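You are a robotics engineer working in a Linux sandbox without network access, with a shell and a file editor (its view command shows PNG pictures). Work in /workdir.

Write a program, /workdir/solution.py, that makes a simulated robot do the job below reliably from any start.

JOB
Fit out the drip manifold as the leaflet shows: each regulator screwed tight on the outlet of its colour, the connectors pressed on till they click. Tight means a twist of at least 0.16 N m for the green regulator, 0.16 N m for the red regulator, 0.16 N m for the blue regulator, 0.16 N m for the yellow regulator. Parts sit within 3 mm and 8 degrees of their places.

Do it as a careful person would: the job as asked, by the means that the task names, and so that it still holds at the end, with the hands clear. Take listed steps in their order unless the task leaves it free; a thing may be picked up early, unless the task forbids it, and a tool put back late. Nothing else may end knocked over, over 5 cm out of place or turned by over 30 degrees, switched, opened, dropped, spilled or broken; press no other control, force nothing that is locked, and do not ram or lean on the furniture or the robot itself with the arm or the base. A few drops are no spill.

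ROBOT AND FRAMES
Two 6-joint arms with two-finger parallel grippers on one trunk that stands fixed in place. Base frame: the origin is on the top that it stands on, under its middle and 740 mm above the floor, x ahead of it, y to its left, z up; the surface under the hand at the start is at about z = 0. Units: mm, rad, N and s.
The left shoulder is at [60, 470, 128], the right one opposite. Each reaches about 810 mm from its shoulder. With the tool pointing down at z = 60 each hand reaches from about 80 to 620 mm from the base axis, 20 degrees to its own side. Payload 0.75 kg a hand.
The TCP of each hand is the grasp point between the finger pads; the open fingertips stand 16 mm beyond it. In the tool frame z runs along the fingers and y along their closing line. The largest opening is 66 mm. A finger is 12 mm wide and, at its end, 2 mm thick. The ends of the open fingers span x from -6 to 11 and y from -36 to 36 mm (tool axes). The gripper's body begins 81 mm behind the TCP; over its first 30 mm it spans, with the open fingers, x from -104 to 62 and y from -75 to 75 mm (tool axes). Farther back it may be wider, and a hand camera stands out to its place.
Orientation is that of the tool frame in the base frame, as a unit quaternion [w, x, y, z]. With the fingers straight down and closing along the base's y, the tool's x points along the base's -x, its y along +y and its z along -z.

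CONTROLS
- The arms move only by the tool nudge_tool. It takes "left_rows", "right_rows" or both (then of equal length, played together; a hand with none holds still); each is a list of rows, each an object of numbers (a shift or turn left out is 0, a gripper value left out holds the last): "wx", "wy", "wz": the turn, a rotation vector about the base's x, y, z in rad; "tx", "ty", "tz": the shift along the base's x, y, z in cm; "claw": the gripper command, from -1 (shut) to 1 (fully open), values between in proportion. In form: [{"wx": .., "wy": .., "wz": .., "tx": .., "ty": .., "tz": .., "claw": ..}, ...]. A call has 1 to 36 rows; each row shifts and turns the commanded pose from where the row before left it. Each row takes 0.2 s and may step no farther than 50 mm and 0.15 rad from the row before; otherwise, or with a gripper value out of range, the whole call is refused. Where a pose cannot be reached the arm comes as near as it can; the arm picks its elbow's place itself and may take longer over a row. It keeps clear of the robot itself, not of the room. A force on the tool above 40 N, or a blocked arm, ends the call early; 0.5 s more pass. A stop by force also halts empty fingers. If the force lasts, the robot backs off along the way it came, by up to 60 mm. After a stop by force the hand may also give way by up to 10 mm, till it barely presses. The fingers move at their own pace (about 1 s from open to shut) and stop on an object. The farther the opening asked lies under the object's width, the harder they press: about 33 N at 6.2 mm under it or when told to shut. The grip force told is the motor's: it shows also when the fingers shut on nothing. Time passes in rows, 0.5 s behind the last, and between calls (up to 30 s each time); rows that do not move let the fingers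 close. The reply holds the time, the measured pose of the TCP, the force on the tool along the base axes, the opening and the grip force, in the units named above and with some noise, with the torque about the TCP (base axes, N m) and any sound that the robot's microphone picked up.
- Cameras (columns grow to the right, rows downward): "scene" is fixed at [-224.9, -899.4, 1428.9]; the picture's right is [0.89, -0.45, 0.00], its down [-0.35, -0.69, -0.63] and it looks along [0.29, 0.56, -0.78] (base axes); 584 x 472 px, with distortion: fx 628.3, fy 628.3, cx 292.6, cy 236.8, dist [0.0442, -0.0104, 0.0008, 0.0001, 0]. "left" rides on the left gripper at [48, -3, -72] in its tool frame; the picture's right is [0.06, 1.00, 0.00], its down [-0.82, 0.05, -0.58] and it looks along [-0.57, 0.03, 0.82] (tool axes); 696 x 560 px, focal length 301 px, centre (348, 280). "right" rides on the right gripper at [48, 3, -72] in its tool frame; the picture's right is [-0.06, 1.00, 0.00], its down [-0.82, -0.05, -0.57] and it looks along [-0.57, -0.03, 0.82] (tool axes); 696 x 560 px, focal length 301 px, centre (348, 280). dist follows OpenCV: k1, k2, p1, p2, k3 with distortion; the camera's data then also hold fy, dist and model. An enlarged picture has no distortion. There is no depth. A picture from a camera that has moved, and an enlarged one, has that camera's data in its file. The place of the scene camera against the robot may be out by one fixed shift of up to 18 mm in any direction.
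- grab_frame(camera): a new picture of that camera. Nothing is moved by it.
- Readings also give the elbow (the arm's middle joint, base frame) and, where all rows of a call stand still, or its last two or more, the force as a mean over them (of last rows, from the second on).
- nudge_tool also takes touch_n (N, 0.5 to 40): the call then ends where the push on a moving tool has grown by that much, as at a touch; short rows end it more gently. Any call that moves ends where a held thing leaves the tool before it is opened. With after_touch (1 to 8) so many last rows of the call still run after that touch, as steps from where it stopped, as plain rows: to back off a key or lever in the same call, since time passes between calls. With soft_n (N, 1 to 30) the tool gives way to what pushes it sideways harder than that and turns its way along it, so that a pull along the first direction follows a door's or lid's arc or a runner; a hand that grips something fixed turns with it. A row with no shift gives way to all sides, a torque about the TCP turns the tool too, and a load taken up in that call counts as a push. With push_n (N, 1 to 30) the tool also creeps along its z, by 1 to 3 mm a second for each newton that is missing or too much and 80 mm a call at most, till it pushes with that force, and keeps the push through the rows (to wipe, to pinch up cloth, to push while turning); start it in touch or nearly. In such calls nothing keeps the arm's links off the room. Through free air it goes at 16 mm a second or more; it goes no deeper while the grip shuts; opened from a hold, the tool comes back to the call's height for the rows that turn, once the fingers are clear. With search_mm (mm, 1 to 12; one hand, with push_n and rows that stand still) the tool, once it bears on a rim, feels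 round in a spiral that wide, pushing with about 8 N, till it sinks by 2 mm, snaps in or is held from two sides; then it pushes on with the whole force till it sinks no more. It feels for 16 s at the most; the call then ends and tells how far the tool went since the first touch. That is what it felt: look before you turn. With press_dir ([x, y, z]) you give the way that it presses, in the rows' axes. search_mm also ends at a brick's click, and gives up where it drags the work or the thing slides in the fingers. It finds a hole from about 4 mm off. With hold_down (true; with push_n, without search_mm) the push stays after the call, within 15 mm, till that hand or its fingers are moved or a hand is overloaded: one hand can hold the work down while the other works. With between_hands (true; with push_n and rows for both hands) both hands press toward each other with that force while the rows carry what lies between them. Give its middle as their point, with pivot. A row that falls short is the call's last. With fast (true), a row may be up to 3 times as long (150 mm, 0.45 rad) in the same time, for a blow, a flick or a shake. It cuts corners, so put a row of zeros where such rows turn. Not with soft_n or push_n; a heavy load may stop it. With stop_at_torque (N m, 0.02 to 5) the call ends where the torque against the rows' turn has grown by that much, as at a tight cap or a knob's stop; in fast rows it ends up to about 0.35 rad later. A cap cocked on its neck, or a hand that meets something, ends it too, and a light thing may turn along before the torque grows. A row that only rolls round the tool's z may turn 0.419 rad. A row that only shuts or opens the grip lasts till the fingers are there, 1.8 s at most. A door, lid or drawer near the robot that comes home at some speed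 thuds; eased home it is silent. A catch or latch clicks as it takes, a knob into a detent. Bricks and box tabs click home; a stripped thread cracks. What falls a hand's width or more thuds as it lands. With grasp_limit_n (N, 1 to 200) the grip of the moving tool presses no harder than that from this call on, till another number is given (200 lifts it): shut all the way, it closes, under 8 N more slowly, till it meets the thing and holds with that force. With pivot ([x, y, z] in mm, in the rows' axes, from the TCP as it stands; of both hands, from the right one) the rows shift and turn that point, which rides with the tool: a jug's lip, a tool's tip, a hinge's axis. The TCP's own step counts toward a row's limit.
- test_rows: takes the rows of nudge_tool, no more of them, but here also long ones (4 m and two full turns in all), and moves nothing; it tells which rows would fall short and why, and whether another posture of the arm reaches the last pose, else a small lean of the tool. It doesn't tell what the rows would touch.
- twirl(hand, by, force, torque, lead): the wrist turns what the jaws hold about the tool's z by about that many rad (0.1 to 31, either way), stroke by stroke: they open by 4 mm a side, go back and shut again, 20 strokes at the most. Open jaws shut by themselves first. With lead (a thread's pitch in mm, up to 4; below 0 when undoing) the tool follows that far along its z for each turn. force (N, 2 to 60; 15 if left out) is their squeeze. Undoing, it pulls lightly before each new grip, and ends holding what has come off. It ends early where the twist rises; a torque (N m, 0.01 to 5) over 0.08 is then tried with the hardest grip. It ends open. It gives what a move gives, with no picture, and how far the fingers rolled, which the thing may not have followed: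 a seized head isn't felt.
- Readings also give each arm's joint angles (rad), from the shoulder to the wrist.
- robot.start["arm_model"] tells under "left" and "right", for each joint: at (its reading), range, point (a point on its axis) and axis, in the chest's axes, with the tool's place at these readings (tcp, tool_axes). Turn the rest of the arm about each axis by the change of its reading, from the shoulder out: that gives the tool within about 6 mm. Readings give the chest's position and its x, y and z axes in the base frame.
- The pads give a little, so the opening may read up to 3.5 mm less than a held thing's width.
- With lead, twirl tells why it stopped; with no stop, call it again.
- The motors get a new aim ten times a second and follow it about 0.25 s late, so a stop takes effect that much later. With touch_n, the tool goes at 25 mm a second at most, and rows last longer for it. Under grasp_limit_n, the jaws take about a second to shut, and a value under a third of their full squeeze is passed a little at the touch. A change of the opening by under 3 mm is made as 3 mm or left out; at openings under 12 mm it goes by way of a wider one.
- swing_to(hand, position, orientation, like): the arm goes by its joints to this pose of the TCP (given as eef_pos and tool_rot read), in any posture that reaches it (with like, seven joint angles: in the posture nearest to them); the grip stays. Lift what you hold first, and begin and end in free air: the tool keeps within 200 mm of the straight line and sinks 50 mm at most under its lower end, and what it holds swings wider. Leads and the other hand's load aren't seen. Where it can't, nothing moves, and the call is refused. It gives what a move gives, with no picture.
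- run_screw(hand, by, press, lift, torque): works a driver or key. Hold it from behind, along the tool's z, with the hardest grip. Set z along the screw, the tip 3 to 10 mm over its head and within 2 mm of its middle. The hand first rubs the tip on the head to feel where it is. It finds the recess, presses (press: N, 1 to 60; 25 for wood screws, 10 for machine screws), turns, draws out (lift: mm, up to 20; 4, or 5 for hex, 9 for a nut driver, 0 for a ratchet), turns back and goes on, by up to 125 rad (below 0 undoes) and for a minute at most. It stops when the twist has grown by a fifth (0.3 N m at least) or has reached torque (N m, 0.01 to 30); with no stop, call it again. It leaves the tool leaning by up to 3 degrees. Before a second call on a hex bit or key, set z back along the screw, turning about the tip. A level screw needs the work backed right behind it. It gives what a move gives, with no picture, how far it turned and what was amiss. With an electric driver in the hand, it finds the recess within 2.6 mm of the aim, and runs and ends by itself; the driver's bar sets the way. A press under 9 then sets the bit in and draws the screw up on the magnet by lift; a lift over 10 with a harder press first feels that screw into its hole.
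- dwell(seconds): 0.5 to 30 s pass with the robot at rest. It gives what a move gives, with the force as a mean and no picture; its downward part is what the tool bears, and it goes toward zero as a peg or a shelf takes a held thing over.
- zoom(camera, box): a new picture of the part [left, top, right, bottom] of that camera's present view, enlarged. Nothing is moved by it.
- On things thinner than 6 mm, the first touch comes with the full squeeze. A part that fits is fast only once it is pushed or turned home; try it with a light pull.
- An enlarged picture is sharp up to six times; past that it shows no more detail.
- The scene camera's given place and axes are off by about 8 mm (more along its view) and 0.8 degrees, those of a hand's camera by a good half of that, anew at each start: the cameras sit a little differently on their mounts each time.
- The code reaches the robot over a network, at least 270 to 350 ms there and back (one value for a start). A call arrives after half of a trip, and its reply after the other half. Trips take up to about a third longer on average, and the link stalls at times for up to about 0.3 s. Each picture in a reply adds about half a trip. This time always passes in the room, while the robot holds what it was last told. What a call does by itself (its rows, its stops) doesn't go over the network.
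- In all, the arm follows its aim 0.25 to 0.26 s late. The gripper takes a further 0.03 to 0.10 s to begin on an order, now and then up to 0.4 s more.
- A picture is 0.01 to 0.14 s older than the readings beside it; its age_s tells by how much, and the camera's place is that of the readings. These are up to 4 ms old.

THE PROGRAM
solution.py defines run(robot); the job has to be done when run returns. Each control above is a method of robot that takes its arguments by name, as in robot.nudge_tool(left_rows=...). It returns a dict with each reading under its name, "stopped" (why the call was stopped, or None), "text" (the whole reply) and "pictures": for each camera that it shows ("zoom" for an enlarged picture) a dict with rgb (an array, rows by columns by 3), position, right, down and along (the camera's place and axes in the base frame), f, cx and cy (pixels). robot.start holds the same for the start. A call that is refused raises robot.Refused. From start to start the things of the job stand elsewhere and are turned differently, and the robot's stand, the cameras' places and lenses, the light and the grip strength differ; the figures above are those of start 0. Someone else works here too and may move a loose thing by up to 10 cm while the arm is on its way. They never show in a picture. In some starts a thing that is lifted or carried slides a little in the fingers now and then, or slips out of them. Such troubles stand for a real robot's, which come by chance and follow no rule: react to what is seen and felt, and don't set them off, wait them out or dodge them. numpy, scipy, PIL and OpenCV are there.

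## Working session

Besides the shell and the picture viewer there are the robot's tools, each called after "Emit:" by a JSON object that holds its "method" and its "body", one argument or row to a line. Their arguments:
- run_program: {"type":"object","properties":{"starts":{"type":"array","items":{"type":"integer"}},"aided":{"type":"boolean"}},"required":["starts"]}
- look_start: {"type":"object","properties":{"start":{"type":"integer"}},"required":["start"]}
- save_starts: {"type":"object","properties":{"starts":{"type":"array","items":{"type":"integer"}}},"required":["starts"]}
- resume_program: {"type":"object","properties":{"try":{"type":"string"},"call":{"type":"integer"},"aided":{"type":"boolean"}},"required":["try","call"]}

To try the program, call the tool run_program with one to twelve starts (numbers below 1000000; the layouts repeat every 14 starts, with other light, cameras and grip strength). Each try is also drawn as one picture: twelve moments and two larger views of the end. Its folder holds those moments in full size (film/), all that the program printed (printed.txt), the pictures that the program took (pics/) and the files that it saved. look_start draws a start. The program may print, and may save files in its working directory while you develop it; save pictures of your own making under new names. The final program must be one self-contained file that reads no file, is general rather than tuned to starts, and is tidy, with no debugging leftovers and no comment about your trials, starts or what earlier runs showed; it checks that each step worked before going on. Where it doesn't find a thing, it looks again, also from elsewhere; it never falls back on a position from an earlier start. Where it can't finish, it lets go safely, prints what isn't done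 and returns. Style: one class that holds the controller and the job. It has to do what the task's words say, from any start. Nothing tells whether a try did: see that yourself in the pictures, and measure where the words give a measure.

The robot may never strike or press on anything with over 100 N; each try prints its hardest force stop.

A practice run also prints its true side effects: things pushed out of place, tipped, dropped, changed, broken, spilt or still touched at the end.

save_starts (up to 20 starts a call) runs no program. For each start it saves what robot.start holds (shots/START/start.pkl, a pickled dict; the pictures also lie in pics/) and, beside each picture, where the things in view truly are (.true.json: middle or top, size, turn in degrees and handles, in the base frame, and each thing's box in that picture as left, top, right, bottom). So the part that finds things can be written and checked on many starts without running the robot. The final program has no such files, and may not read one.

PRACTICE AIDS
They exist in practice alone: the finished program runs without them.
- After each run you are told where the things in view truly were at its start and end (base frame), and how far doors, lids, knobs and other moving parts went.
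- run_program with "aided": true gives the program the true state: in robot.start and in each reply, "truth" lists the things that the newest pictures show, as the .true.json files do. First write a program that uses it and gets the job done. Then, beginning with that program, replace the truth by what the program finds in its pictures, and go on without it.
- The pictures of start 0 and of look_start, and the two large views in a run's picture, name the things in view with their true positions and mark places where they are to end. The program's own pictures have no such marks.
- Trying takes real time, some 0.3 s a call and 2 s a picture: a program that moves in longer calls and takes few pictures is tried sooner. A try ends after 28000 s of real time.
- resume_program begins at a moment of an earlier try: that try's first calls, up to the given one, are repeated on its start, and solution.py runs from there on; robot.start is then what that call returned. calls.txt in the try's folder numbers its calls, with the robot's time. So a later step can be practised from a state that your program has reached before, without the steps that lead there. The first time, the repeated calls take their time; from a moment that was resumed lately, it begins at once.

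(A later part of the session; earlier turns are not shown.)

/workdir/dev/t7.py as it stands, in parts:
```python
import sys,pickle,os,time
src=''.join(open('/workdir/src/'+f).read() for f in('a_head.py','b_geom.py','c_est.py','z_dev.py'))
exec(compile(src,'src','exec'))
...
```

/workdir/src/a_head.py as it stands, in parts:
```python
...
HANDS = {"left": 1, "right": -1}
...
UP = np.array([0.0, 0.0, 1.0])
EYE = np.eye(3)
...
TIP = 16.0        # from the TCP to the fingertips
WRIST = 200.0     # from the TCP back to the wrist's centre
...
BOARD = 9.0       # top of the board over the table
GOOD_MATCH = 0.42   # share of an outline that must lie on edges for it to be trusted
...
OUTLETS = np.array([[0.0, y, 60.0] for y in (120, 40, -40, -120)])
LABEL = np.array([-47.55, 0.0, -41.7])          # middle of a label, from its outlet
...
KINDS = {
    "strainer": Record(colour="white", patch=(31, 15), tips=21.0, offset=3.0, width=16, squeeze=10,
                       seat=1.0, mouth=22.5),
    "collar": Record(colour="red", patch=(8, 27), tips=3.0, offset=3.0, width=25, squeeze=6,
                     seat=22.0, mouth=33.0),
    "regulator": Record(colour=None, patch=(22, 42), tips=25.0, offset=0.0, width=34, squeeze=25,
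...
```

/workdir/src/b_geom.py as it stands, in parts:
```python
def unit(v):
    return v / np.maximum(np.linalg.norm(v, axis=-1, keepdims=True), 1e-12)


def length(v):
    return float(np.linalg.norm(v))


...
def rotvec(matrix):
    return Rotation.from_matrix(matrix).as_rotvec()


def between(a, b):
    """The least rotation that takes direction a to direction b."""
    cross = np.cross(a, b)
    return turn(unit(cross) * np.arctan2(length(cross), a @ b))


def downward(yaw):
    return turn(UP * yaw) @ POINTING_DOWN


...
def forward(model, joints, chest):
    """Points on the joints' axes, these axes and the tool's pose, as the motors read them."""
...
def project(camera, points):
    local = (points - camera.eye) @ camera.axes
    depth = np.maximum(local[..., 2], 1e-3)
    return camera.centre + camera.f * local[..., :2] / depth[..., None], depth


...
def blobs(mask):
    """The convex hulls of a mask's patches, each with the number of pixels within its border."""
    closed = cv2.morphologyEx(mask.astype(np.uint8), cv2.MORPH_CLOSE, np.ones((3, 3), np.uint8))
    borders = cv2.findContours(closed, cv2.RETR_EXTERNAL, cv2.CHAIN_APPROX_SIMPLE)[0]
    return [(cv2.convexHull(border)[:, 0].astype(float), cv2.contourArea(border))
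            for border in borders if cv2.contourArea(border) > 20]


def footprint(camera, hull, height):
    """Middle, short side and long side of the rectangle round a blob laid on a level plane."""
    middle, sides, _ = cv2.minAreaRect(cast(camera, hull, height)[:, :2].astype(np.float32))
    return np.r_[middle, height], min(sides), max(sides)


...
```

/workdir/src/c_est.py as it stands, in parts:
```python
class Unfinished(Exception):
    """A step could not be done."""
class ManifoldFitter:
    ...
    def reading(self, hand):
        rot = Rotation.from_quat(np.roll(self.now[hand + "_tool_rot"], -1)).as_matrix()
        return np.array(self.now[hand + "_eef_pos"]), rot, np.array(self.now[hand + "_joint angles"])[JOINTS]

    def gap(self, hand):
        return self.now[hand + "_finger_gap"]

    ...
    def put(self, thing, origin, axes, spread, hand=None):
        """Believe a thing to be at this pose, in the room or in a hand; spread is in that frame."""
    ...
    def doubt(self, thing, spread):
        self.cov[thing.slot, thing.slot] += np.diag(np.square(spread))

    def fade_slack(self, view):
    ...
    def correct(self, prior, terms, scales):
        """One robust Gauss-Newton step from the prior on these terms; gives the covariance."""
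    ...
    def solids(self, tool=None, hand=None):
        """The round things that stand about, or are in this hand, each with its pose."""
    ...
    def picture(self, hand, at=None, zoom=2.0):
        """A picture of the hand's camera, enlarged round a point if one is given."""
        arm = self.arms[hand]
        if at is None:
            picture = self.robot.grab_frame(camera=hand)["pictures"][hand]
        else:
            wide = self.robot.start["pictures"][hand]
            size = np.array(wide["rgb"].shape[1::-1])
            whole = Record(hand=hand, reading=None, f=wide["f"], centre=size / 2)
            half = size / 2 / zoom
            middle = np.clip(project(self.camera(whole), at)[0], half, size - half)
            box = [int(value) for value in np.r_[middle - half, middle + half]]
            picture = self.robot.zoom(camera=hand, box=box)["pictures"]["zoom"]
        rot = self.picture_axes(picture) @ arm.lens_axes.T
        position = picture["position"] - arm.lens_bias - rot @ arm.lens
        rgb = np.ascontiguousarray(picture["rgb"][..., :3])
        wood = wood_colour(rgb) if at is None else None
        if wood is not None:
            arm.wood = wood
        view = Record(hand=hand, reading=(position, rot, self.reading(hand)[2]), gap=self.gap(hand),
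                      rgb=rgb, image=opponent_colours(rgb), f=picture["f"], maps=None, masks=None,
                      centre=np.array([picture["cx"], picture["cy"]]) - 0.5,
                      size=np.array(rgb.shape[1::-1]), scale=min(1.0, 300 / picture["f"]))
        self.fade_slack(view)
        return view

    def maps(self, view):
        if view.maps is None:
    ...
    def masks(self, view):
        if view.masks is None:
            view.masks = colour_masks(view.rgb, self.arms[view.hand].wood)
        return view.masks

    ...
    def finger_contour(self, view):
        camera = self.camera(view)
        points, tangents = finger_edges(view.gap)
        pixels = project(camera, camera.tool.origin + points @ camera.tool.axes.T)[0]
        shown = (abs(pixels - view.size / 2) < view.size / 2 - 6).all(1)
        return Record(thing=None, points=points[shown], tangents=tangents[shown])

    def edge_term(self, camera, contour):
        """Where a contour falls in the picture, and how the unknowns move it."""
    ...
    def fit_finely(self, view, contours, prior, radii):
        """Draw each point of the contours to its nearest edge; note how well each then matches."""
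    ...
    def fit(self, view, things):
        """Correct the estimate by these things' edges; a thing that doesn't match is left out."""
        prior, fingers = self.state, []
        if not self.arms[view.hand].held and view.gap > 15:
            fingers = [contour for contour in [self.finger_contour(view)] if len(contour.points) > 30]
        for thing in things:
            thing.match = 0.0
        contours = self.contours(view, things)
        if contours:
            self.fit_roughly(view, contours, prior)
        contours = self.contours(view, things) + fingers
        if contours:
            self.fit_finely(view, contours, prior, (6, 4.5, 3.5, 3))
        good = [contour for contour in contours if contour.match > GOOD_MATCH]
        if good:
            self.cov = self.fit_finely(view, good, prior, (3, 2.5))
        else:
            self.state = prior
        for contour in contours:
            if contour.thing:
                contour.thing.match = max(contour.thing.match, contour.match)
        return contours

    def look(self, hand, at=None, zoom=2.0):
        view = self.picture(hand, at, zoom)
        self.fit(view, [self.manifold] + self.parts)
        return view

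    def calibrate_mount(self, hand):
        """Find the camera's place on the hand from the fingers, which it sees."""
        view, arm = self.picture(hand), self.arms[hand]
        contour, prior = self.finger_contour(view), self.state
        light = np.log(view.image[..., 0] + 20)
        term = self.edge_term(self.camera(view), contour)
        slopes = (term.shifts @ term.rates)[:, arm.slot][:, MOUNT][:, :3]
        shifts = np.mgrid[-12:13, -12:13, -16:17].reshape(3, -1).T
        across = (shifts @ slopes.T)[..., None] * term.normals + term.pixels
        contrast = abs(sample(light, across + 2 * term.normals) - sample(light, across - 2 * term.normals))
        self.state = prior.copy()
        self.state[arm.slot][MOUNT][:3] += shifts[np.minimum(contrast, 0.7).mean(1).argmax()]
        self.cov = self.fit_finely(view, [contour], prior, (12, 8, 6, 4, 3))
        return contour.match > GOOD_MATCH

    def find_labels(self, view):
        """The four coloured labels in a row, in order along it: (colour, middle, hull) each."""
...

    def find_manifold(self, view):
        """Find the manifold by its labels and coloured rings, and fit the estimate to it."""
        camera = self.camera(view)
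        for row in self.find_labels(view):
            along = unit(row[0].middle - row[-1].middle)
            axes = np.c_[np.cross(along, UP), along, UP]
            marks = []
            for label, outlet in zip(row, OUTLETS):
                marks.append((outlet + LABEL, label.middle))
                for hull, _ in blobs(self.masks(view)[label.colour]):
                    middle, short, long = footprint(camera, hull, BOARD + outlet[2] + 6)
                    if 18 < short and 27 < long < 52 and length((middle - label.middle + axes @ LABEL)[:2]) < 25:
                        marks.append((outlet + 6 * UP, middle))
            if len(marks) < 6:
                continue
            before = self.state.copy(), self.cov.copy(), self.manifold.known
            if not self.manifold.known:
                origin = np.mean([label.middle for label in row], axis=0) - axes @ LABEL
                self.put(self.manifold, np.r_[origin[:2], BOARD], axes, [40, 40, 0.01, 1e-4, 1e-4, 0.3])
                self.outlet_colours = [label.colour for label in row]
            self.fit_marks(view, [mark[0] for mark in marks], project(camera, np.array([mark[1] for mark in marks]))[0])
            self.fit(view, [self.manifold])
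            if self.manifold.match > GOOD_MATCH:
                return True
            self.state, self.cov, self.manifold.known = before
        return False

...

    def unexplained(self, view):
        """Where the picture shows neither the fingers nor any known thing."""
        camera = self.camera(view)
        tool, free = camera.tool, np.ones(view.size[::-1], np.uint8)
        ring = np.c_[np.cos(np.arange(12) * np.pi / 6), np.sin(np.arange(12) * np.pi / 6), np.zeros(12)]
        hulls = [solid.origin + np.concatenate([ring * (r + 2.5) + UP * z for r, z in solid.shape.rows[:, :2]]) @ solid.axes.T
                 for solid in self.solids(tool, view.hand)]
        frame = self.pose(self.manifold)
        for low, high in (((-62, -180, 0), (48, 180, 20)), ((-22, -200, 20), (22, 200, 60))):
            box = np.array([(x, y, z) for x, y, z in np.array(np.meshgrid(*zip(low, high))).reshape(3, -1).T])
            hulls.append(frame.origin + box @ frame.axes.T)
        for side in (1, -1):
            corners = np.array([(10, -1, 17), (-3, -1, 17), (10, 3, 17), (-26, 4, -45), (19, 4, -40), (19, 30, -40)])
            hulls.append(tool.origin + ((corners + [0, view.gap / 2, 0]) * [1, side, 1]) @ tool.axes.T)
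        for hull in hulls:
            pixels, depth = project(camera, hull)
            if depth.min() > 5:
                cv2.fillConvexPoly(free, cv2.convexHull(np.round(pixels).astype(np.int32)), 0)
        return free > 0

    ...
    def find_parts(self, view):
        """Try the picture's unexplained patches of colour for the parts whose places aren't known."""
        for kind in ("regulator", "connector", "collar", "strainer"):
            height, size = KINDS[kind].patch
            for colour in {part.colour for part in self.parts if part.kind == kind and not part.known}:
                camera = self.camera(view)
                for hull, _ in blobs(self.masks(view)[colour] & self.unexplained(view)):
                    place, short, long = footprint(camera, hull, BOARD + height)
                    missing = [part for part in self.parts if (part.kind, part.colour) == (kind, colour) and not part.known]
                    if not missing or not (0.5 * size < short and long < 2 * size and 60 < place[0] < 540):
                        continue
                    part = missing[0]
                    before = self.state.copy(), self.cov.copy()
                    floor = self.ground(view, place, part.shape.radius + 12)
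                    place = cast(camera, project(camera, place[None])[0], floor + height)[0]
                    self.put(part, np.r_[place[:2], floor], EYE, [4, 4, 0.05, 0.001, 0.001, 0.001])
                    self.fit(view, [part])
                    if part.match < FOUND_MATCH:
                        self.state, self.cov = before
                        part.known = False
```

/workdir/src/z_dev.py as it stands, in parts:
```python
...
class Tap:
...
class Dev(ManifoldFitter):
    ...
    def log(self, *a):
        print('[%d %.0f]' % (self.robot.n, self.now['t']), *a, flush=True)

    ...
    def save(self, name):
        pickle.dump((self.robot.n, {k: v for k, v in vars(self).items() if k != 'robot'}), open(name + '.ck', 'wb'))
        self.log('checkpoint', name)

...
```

View /workdir/pics/a.png

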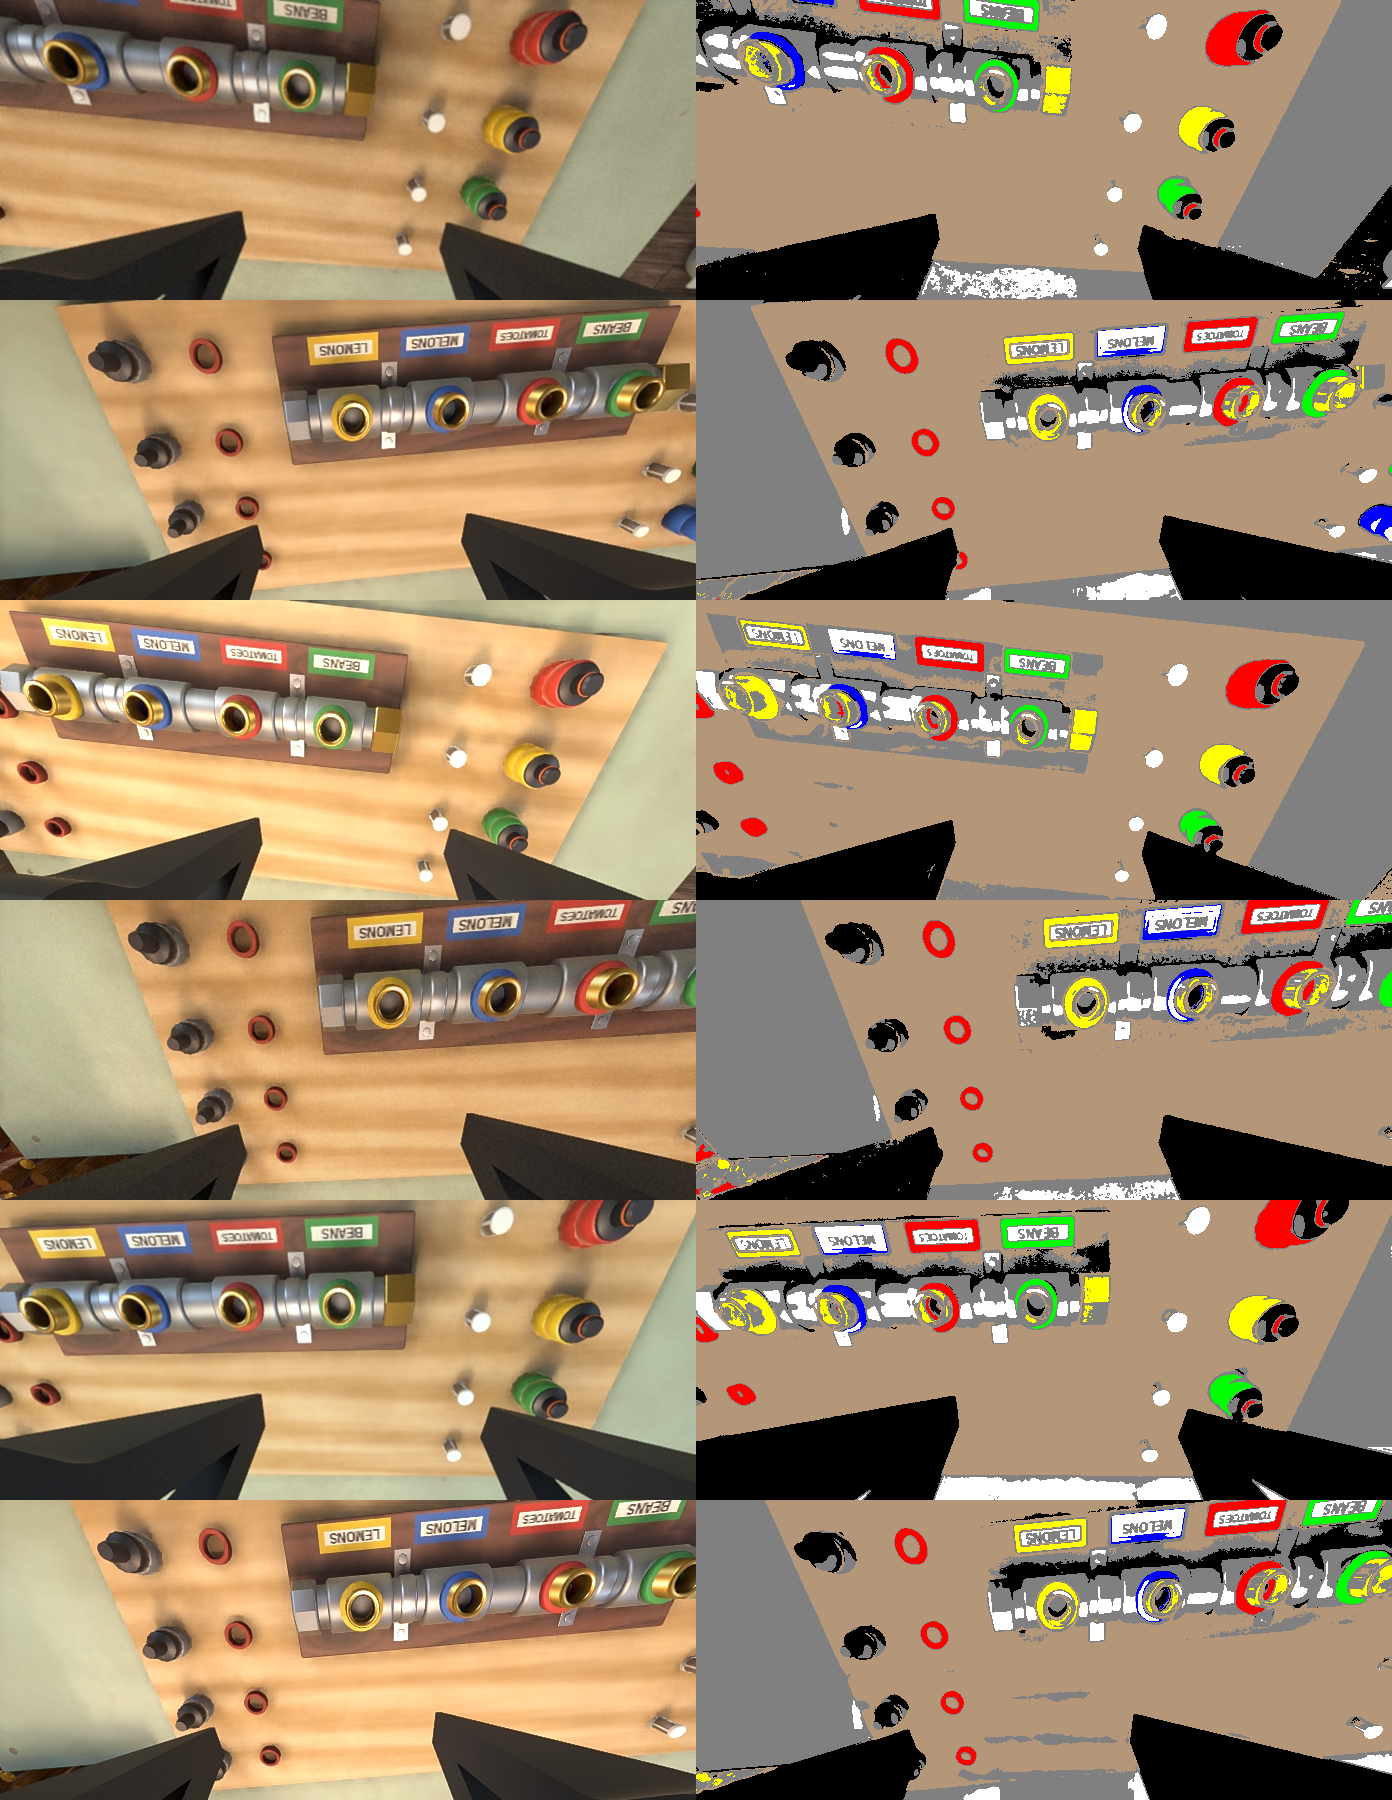

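```bash
cd /workdir/src; python3 - <<'EOF'
s=open('c_est.py').read()
a=s.index('    def find_manifold(self, view):'); b=s.index('    def unexplained(self, view):')
s=s[:a]+'''    def find_marks(self, view):
        """The manifold's labels and coloured rings in the picture, and the pose that they suggest."""
        camera = self.camera(view)
        for row in self.find_labels(view):
            along = unit(row[0].middle - row[-1].middle)
            axes = np.c_[np.cross(along, UP), along, UP]
            marks = []
            for label, outlet in zip(row, OUTLETS):
                marks.append((outlet + LABEL, label.middle))
                for hull, _ in blobs(self.masks(view)[label.colour]):
                    middle, short, long = footprint(camera, hull, BOARD + outlet[2] + 6)
                    if 15 < short and 27 < long < 52 and length((middle - label.middle + axes @ LABEL)[:2]) < 25:
                        marks.append((outlet + 6 * UP, middle))
            if len(marks) >= 6:
                points, places = np.repeat(marks, 2, axis=0).transpose(1, 0, 2)
                origin = np.mean([label.middle for label in row], axis=0) - axes @ LABEL
                return Record(view=view, thing=self.manifold, points=points, pixels=project(camera, places)[0],
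                              tangents=np.tile(EYE[:2], (len(marks), 1)), origin=np.r_[origin[:2], BOARD],
                              axes=axes, colours=[label.colour for label in row])
        return None

    def fit_marks(self, sightings):
        """Place the manifold and correct both arms by all sightings of its marks at once."""
        self.put(self.manifold, sightings[0].origin, sightings[0].axes, [60, 60, 0.01, 1e-4, 1e-4, 0.5])
        self.outlet_colours = sightings[0].colours
        prior = self.state
        for scale in (200, 100, 50, 20, 10, 10):
            terms = [self.edge_term(self.camera(marks.view), marks) for marks in sightings]
            for term, marks in zip(terms, sightings):
                term.offsets = ((marks.pixels - term.pixels) * term.normals).sum(1)
                term.weights[:] = (3 * term.per_mm) ** -2
            cov = self.correct(prior, [term for term in terms], [2 * scale, scale])
        self.cov = cov

'''+s[b:]
s=s.replace("[term for term in terms]","terms")
s=s.replace('''        self.fade_slack(view)
        return view

    def maps''','''        return view

    def maps''')
s=s.replace('''        prior, fingers = self.state, []
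''','''        self.fade_slack(view)
        prior, fingers = self.state, []
''')
s=s.replace('''            for colour in {part.colour for part in self.parts if part.kind == kind and not part.known}:''','''            for colour in sorted({part.colour for part in self.parts if part.kind == kind and not part.known}):''')
open('c_est.py','w').write(s)
EOF
cat > d_move.py <<'EOF'
    # ---- moving ----

    def call(self, control, **arguments):
        self.now = getattr(self.robot, control)(**arguments)
        return self.now

    def aim(self, hand, origin, axes):
        """What the arm has to read for the tool truly to be at this pose."""
        joints = self.reading(hand)[2]
        for _ in range(30):
            chain = forward(self.arms[hand].model, joints, self.chest)
            bend, shift, _ = self.bend(hand, chain)
            position, rot = (origin - shift) @ bend, bend.T @ axes
            error = np.r_[(position - chain.tcp) / 200, rotvec(rot @ chain.rot.T)]
            if length(error) < 1e-3:
                break
            rates = np.r_[np.cross(chain.axes, chain.tcp - chain.points).T / 200, chain.axes.T]
            step = np.linalg.solve(rates.T @ rates + 0.002 * np.eye(6), rates.T @ error)
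            joints = joints + step * min(1, 0.4 / abs(step).max())
        return position, rot

    def stretch(self, hand, origin, axes):
        """How far the wrist would be from the shoulder."""
        position, rot = self.aim(hand, origin, axes)
        return length(position - WRIST * rot[:, 2] - self.chest - self.arms[hand].model["point"][1])

    def glide(self, hand, poses, pace=30.0, opening=None, **options):
        """Move the tool through these true poses, by so many mm a row; tells why it stopped short."""
        position, rot, _ = self.reading(hand)
        rows = []
        for origin, axes in poses:
            goal, goal_rot = self.aim(hand, origin, axes)
            shift, spin = goal - position, rotvec(goal_rot @ rot.T)
            count = int(max(length(shift) / pace, length(spin) / 0.14)) + 1
            step = np.r_[shift / 10, spin] / count
            rows += [dict(zip(("tx", "ty", "tz", "wx", "wy", "wz"), step.tolist()))] * count
            position, rot = goal, goal_rot
        if opening is not None:
            rows[0] = dict(rows[0], claw=min(1.0, opening / 33 - 1))
        for first in range(0, len(rows), 36):
            if self.call("nudge_tool", **{hand + "_rows": rows[first:first + 36]}, **options)["stopped"]:
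                return self.now["stopped"]
        return None

    def set_opening(self, hand, opening, **options):
        self.call("nudge_tool", **{hand + "_rows": [{"claw": min(1.0, opening / 33 - 1)}]}, **options)

    def miss(self, hand, point, goal):
        """From a point that rides on the tool to its goal."""
        tool = self.tool(hand)
        return goal - tool.origin - tool.axes @ point

    def steer(self, hand, point, goal, axes, aside=1.0, height=1.5, tries=5, pace=8.0):
        """Bring a point on the tool to its goal, again and again, till it is near enough."""
        for _ in range(tries):
            miss = self.miss(hand, point, goal)
            if length(miss[:2]) < aside and abs(miss[2]) < height and \
                    length(rotvec(self.tool(hand).axes @ axes.T)) < 0.03:
                return True
            if self.glide(hand, [(goal - axes @ point, axes)], pace):
                return False
        miss = self.miss(hand, point, goal)
        return length(miss[:2]) < aside and abs(miss[2]) < height

    def obstacles(self, but=None):
        """Upright cylinders (x, y, radius, top) round all that stands on the table."""
        cylinders = [(*self.chest[:2], 50.0, 70.0)]
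        for solid in self.solids():
            if solid.thing is not but:
                tilt = length(solid.axes[:2, 2])
                for height in np.linspace(0, solid.shape.height, 2 + int(4 * tilt)):
                    centre = solid.origin + solid.axes[:, 2] * height
                    cylinders.append((*centre[:2], solid.shape.radius, centre[2] + solid.shape.radius * tilt))
        if self.manifold.known:
            frame = self.pose(self.manifold)
            for y in np.linspace(-170, 170, 18):
                for x, radius, top in ((0, 24, 62), (-45, 17, 19), (30, 17, 19)):
                    centre = frame.origin + frame.axes @ [x, y, top]
                    cylinders.append((*centre[:2], radius, centre[2]))
        return np.array(cylinders)

    def clearance(self, origin, axes, opening, but=None):
        """How far the gripper would stay from everything, there and on its way down to there."""
        points = [(x, side * (opening / 2 + 2 + 0.46 * up), TIP - up) for side in (1, -1)
                  for up in (0, 10, 20, 35, 50, 70) for x in (-2 - 0.37 * up, 3, 9 + 0.19 * up)]
        points += [(x, y, -81) for x in (-25, 10, 45) for y in np.linspace(-75, 75, 7)]
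        points += [(x, y, -81) for x in (-104, -65, 62) for y in (-30, 0, 30)]
        points, cylinders = origin + np.array(points) @ axes.T, self.obstacles(but)
        aside = np.linalg.norm(points[:, None, :2] - cylinders[:, :2], axis=2) - cylinders[:, 2]
        return np.maximum(aside, points[:, 2:] - cylinders[:, 3]).min()

    def best_yaw(self, place, point, opening, but=None):
        """The tool's orientation, pointing down, with the most room for a point on it at this place."""
        def merit(yaw):
            return min(self.clearance(place - downward(yaw) @ point, downward(yaw), opening, but), 20) - 3 * abs(yaw)
        return downward(max(np.radians(np.arange(-90, 91, 15)), key=merit))

    def overhang(self, hand):
        """How far the fingers, or what they hold, reach below the TCP."""
        held = self.arms[hand].held
        return max(TIP, self.tool(hand).origin[2] - self.pose(held).origin[2] if held else 0)

    def travel(self, hand, origin, axes, opening=None):
        """Go up, across above all that is in the way, and down to this pose."""
        here = self.tool(hand)
        cylinders, way = self.obstacles(), origin[:2] - here.origin[:2]
        along = np.clip((cylinders[:, :2] - here.origin[:2]) @ way / max(way @ way, 1), 0, 1)
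        aside = np.linalg.norm(here.origin[:2] + along[:, None] * way - cylinders[:, :2], axis=1) - cylinders[:, 2]
        height = max(BOARD, (cylinders[:, 3] - 1.5 * np.maximum(aside - 45, 0)).max()) + self.overhang(hand) + 22
        if here.origin[2] < height - 6:
            self.steer(hand, np.zeros(3), np.r_[here.origin[:2], height], here.axes, 8, 6, 3, 20)
        above = np.r_[origin[:2], max(origin[2], height)]
        stop = self.glide(hand, [(above, axes)], 30 if self.arms[hand].held else 45, opening)
        if not stop and above[2] > origin[2] + 3:
            stop = self.glide(hand, [(origin, axes)], 20)
        return stop

    def park(self, hand):
        place = np.array([230.0, 380.0 * HANDS[hand], 220.0])
        if length(self.tool(hand).origin - place) > 60:
            self.travel(hand, place, downward(0))

    def make_room(self, hand):
        self.park("left" if hand == "right" else "right")

    def go_and_look(self, hand, x, y, z, yaw):
        """Take the hand to a viewpoint, given for the left one and mirrored for the right."""
        self.make_room(hand)
        self.travel(hand, np.array([x, y * HANDS[hand], z], float), downward(yaw * HANDS[hand]), 66)
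        return self.picture(hand)

    def survey(self):
        """Calibrate both arms on the manifold, and find the parts."""
        sightings = []
        for hand in HANDS:
            calibrated, found = False, 0
            for viewpoint in MANIFOLD_VIEWS:
                view = self.go_and_look(hand, *viewpoint)
                calibrated = calibrated or self.calibrate_mount(view)
                marks = self.find_marks(view)
                if marks and (not sightings or marks.colours == sightings[0].colours):
                    sightings.append(marks)
                    found += 1
                if found == 3:
                    break
            if not (found and calibrated):
                raise Unfinished("the %s hand's camera doesn't find the manifold" % hand)
        self.fit_marks(sightings)
        for marks in sightings:
            self.fit(marks.view, [self.manifold])
        for hand in reversed(HANDS):
            for viewpoint in TABLE_VIEWS[:3]:
                view = self.go_and_look(hand, *viewpoint)
                self.fit(view, [self.manifold] + self.parts)
                self.find_parts(view)

EOF
python3 - <<'EOF'
s=open('c_est.py').read()
s=s.replace('''    def calibrate_mount(self, hand):
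        """Find the camera's place on the hand from the fingers, which it sees."""
        view, arm = self.picture(hand), self.arms[hand]
        contour, prior = self.finger_contour(view), self.state
''','''    def calibrate_mount(self, view):
        """Find the camera's place on the hand from the fingers, which it sees."""
        arm, contour, prior = self.arms[view.hand], self.finger_contour(view), self.state
''')
s=s.replace('''        self.cov = self.fit_finely(view, [contour], prior, (12, 8, 6, 4, 3))
        return contour.match > GOOD_MATCH
''','''        cov = self.fit_finely(view, [contour], prior, (12, 8, 6, 4, 3))
        self.state, self.cov = (self.state, cov) if contour.match > 0.7 else (prior, self.cov)
        return contour.match > 0.7
''')
open('c_est.py','w').write(s)
s=open('a_head.py').read()
s=s.rstrip('\n')+'''

# Viewpoints of the left hand (x, y, z, yaw), for a look at the middle and for a search of its side.
MANIFOLD_VIEWS = [(235, 130, 280, 0), (215, 190, 230, -0.45), (215, 50, 210, 0.25), (170, 150, 300, 0),
                  (330, 130, 280, 0), (300, 200, 280, -1.2), (420, 170, 240, 0)]
TABLE_VIEWS = [(250, 250, 230, 0), (340, 290, 220, 0.3), (420, 270, 220, 0)]


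'''
open('a_head.py','w').write(s)
EOF
cat > e_job.py <<'EOF'
    # ---- handling ----

    def grip_point(self, part):
        """Where the part's foot is in the tool's frame when it is held."""
        kind = KINDS[part.kind]
        return np.array([kind.offset, 0, TIP + kind.tips])

    def pick(self, hand, part):
        kind, point = KINDS[part.kind], self.grip_point(part)
        opening = kind.width + 20
        self.make_room(hand)
        foot = self.pose(part).origin
        axes = self.best_yaw(foot, point, opening, part)
        over = UP * (part.shape.height - kind.tips)
        self.travel(hand, foot + over + 25 * UP - axes @ point, axes, opening)
        self.doubt(part, [2, 2, 0, 0, 0, 0])
        self.look(hand)
        if part.match < GOOD_MATCH:
            return False
        foot = self.pose(part).origin
        self.steer(hand, point, foot + over + 6 * UP, axes, 1.5, 3)
        self.look(hand, foot + over)
        foot = self.pose(part).origin
        for left in np.arange(over[2] - 6, 3, -12):
            self.glide(hand, [(foot + left * UP - axes @ point, axes)], 6)
        self.steer(hand, point, foot, axes, 0.8, 1.0, pace=4)
        pose = self.pose(part)
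        self.set_opening(hand, 0, grasp_limit_n=kind.squeeze)
        self.log('gap', self.gap(hand), self.now[hand + '_finger_force'], 'miss', self.miss(hand, point, foot), self.now['text'][-200:])
        self.put(part, pose.origin, pose.axes, [1, 0.7, 1, 0.02, 0.04, 0.001], hand)
        self.arms[hand].held = part
        tool = self.tool(hand)
        self.log('in hand before', self.state[part.slot][:3], (tool.axes.T @ self.pose(part).axes)[:, 2] * 57.3)
        self.steer(hand, np.zeros(3), tool.origin + 25 * UP, tool.axes, 5, 8, 2, 10)
        self.look(hand, self.pose(part).origin + UP * part.shape.height / 2)
        self.log('in hand after', self.state[part.slot][:3], (self.tool(hand).axes.T @ self.pose(part).axes)[:, 2] * 57.3, 'gap', self.gap(hand))
        return True

    def carried(self, hand, axes):
        """The held part's foot in the tool's frame, and the nearest orientation that stands it upright."""
        part, tool = self.arms[hand].held, self.tool(hand)
        pose = self.pose(part)
        return self.state[part.slot][:3].copy(), between(axes @ tool.axes.T @ pose.axes[:, 2], UP) @ axes

    def line_up(self, hand, goal, axes):
        """Bring the held part's foot just over the goal."""
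        part = self.arms[hand].held
        point, axes = self.carried(hand, axes)
        self.travel(hand, goal() + 22 * UP - axes @ point, axes)
        for height, aside in ((10, 1.0), (3, 0.5)):
            self.doubt(part, [0.5, 0.3, 0.5, 0.01, 0.02, 0])
            self.look(hand, self.pose(part).origin + UP * part.shape.height / 4)
            point, axes = self.carried(hand, axes)
            self.log('in hand', point, (self.tool(hand).axes.T @ self.pose(part).axes)[:, 2] * 57.3, 'miss', self.miss(hand, point, goal()))
            self.steer(hand, point, goal() + height * UP, axes, aside, 2 if height > 5 else 1.5, pace=4)
        self.look(hand, self.pose(part).origin + UP * part.shape.height / 4)
        point, axes = self.carried(hand, axes)
        self.log('lined up: miss', self.miss(hand, point, goal()))
        return point, axes

    def let_go(self, hand):
        part = self.arms[hand].held
        pose = self.pose(part)
        self.set_opening(hand, KINDS[part.kind].width + 18)
        self.arms[hand].held = None
        self.put(part, pose.origin, EYE, [1, 1, 1.5, 0.03, 0.03, 0.001])
        tool = self.tool(hand)
        self.steer(hand, np.zeros(3), np.r_[tool.origin[:2], pose.origin[2] + part.shape.height + TIP + 12], tool.axes, 8, 6, 3, 12)
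        self.look(hand, pose.origin + UP * part.shape.height / 2)

    def lower(self, hand, point, goal, axes, step=4.0):
        for _ in range(14):
            miss = self.miss(hand, point, goal)
            if miss[2] > -0.6:
                return True
            self.glide(hand, [(goal + UP * max(-miss[2] - step, -0.5) - axes @ point, axes)], 3)
            if self.miss(hand, point, goal)[2] - miss[2] < 0.25 * min(step, -miss[2]):
                self.stalls += 1
                if self.stalls > 2:
                    return False
        return False

    def set_down(self, hand, place):
        part = self.arms[hand].held
        axes = self.best_yaw(place, self.grip_point(part), KINDS[part.kind].width + 18)
        point, axes = self.line_up(hand, lambda: place, axes)
        self.stalls = 0
        self.lower(hand, point, place, axes)
        self.let_go(hand)
        self.log('set down', self.pose(part).origin, part.match)
        self.put(part, np.r_[self.pose(part).origin[:2], place[2]], EYE, [0.5, 0.5, 0.1, 0.001, 0.001, 0.001])

    def insert(self, hand, index, depth=None):
        part = self.arms[hand].held
        kind = KINDS[part.kind]
        point, axes = self.line_up(hand, lambda: self.outlet(index) + kind.mouth * UP, downward(0))
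        self.stalls = 0
        done = self.lower(hand, point, self.outlet(index) + (depth or kind.seat) * UP, axes)
        self.log('inserted', done, self.pose(part).origin - self.outlet(index))
        return point, axes

EOF
cat >> z_dev.py <<'EOF'

    def glide(self, hand, poses, pace=30.0, opening=None, **options):
        a = poses[-1][0] - self.tool(hand).origin
        stop = super().glide(hand, poses, pace, opening, **options); tool = self.tool(hand)
        self.log('    glide', hand[0], a, '->', poses[-1][0] - tool.origin, rotvec(poses[-1][1] @ tool.axes.T) * 57.3, 'F', self.now[hand + '_contact_force'], stop or '')
        return stop

    def report(self):
        for h in HANDS: print(h, self.state[self.arms[h].slot] * np.r_[[57.3] * 8, [1] * 6, [57.3] * 3, 1, 1, 1, [57.3] * 3])
        M = self.pose(self.manifold); print('manifold', M.origin, rotvec(M.axes), self.outlet_colours)
        for p in self.parts: print(p.kind, p.colour, p.known, (self.pose(p).origin - M.origin) @ M.axes + [280, 0, 9], '%.1f' % np.degrees(np.arccos(min(1, self.pose(p).axes[2, 2]))))

    def nearest(self, kind, place, colour=None):
        return min((p for p in self.parts if p.kind == kind and p.known and p.outlet is None and colour in (None, p.colour)), key=lambda p: length(self.pose(p).origin - place))
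EOF
cat > /workdir/src/exp.py <<'EOF'


def run(robot):
    f = Dev(Tap(robot))
    f.survey(); f.report(); f.save('survey')
    i = 1; relay = np.array([145., 0, 0])
    p = f.nearest('strainer', f.outlet(i)); f.pick('left', p); f.insert('left', i, 2.0); f.let_go('left'); p.outlet = i
    f.log('RESULT', f.pose(p).origin - f.outlet(i), f.pose(p).axes[:, 2], p.match); f.save('strainer')
    p = f.nearest('collar', f.outlet(i)); f.pick('right', p); f.set_down('right', relay); f.pick('left', p); f.insert('left', i); f.let_go('left'); p.outlet = i
    f.log('RESULT', f.pose(p).origin - f.outlet(i), f.pose(p).axes[:, 2], p.match); f.save('collar')
    p = f.nearest('regulator', f.outlet(i), f.outlet_colours[i]); f.pick('left', p); f.save('picked'); f.insert('left', i); f.save('regulator')
    f.look('left'); f.report()
EOF
cat > /workdir/dev/build.sh <<'EOF'
#!/bin/bash
cd /workdir/src; cat a_head.py b_geom.py c_est.py d_move.py e_job.py z_dev.py ${1:-exp.py} > /workdir/solution.py; python3 -m py_compile /workdir/solution.py && wc -l /workdir/solution.py
EOF
chmod +x /workdir/dev/build.sh; /workdir/dev/build.sh
```

```text
1109 /workdir/solution.py
```

Emit:
{"method": "run_program", "body": {
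  "starts": [0]
}}

```text
start 0: the program ran to its end; ended at 238 s after 182 calls; force stops 0; side effects: dm valve1 is still touched; picture: runs/007_start0/film.png
truly, at the start (base frame, mm): gauze strainer middle [230.0, 265.0, 25.0], turned -90.0 degrees; sealing collar middle [230.0, -220.0, 15.0], turned -90.0 degrees; gauze strainer middle [300.0, 265.0, 25.0], turned -90.0 degrees; sealing collar middle [300.0, -220.0, 15.0], turned -90.0 degrees; gauze strainer middle [370.0, 265.0, 25.0], turned -90.0 degrees; sealing collar middle [370.0, -220.0, 15.0], turned -90.0 degrees; gauze strainer middle [440.0, 265.0, 25.0], turned -90.0 degrees; sealing collar middle [440.0, -220.0, 15.0], turned -90.0 degrees; green regulator middle [370.0, 340.0, 44.0], turned -90.0 degrees; red regulator middle [230.0, 340.0, 44.0], turned -90.0 degrees; blue regulator middle [440.0, 340.0, 44.0], turned -90.0 degrees; yellow regulator middle [300.0, 340.0, 44.0], turned -90.0 degrees; hose connector middle [230.0, -285.0, 38.0], turned -90.0 degrees; hose connector middle [300.0, -285.0, 38.0], turned -90.0 degrees; hose connector middle [370.0, -285.0, 38.0], turned -90.0 degrees; hose connector middle [440.0, -285.0, 38.0], turned -90.0 degrees
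truly, at the end (base frame, mm): gauze strainer middle [230.0, 265.0, 25.0], turned -90.0 degrees; sealing collar middle [230.0, -220.0, 15.0], turned -90.0 degrees; sealing collar middle [281.0, 60.0, 97.0], turned -18.0 degrees; gauze strainer middle [370.0, 265.0, 25.0], turned -90.0 degrees; gauze strainer middle [440.0, 265.0, 25.0], turned -90.0 degrees; green regulator middle [370.0, 340.0, 44.0], turned -90.0 degrees; red regulator middle [280.0, 60.0, 119.0], turned -90.0 degrees; blue regulator middle [440.0, 340.0, 44.0], turned -90.0 degrees; yellow regulator middle [300.0, 340.0, 44.0], turned -90.0 degrees; hose connector middle [230.0, -285.0, 38.0], turned -90.0 degrees; hose connector middle [300.0, -285.0, 38.0], turned -90.0 degrees; hose connector middle [370.0, -285.0, 38.0], turned -90.0 degrees; hose connector middle [440.0, -285.0, 38.0], turned -90.0 degrees; drip manifold middle [273.0, 20.0, 50.0], turned -90.0 degrees; manifold board middle [340.0, 50.0, 5.0], turned -90.0 degrees; manifold leaflet middle [684.0, 41.0, 133.0], turned -87.0 degrees
02 0.27 0.03] F [1.0, -1.5, 0.5] 
[171 225]     glide l [ 0.24 -0.58 -4.  ] -> [ 0.55 -0.02  0.08] [ 0.24 -0.09  0.07] F [-1.2, 2.1, -0.3] 
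[172 226]     glide l [ 0.55 -0.02 -4.  ] -> [ 0.29 -0.02 -1.38] [ 0.12 -0.42 -0.03] F [-0.6, 0.2, 1.1] 
[173 228]     glide l [ 0.29 -0.02 -4.  ] -> [-1.4  -0.33 -0.44] [0.12 0.02 0.12] F [-0.1, -0.3, 1.5] 
[174 229]     glide l [-1.4  -0.33 -4.  ] -> [-0.5   0.12 -0.32] [-0.08  0.03 -0.31] F [-0.4, -0.5, 1.6] 
[175 230]     glide l [-0.5   0.12 -4.  ] -> [-0.09 -0.07 -0.14] [-0.2   0.14 -0.28] F [-0.5, 0.7, 5.4] 
[176 231]     glide l [-0.09 -0.07 -4.  ] -> [-0.08 -0.07 -3.9 ] [-0.08  0.13 -0.04] F [-0.2, 1.7, 13.9] 
[177 233]     glide l [-0.08 -0.07 -4.  ] -> [-0.16 -0.16 -3.81] [0.38 0.35 0.1 ] F [-1.5, 3.1, 15.9] 
[178 234]     glide l [-0.16 -0.16 -4.  ] -> [-0.42  0.06 -2.76] [0.49 0.46 0.12] F [-2.5, 7.4, 16.6] 
[179 235]     glide l [-0.42  0.06 -4.  ] -> [-0.73  0.01 -2.59] [0.49 0.22 0.12] F [-2.2, 4.5, 17.3] 
[180 236]     glide l [-0.73  0.01 -4.  ] -> [-0.92  0.1  -0.6 ] [ 0.26 -0.    0.14] F [-1.7, 5.9, 18.2] 
[181 237]     glide l [-0.92  0.1  -2.07] -> [-1.02  0.2  -0.46] [ 0.03 -0.12  0.15] F [-0.4, 3.6, 18.0] 
[181 237] inserted False [ 0.93 -0.22  7.97]
[181 237] checkpoint regulator
[182 237]   fit left reg0.09 reg0.32 man0.89 man0.87 man0.94 man1.00 cpu 0.19
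left [ -0.66  -0.06   0.02  -3.21   0.08   2.21   0.1   -0.07 -11.97  -2.35  -0.28   0.05   0.28  -0.09   0.02   0.14  -0.    -0.58   0.72  -3.16  -0.27   0.3   -0.08]
right [ 0.62  0.16 -0.3   2.73 -4.27 -0.15 -0.05 -0.23 -3.4  -2.15 -0.51  0.07  0.05  0.01  0.   -0.01 -0.   -0.14 -4.64 -0.82  0.12  0.07 -0.24]
manifold [280.16  27.     9.  ] [-0.   -0.    0.03] ['green', 'red', 'blue', 'yellow']
strainer white True [370.18 244.95   8.98] 0.0
strainer white True [279.76  38.88  70.35] 1.8
strainer white True [229.79 245.04   8.99] 0.0
strainer white True [440.42 244.98   9.  ] 0.0
collar red True [ 440.59 -240.28    9.  ] 0.0
collar red True [ 370.32 -240.34    8.99] 0.0
collar red True [280.14  40.36  92.23] 1.9
collar red True [ 229.98 -240.2     9.  ] 0.0
regulator green True [369.89 320.23   8.98] 0.0
regulator red True [280.74  40.01  76.98] 0.1
regulator blue True [440.06 320.24   8.99] 0.0
regulator yellow True [299.86 320.08   9.01] 0.1
connector dark True [ 440.82 -305.63    8.98] 0.0
connector dark True [ 370.39 -305.52    8.99] 0.0
connector dark True [ 300.11 -305.43    9.01] 0.0
connector dark True [ 229.76 -305.33    8.99] 0.0
```

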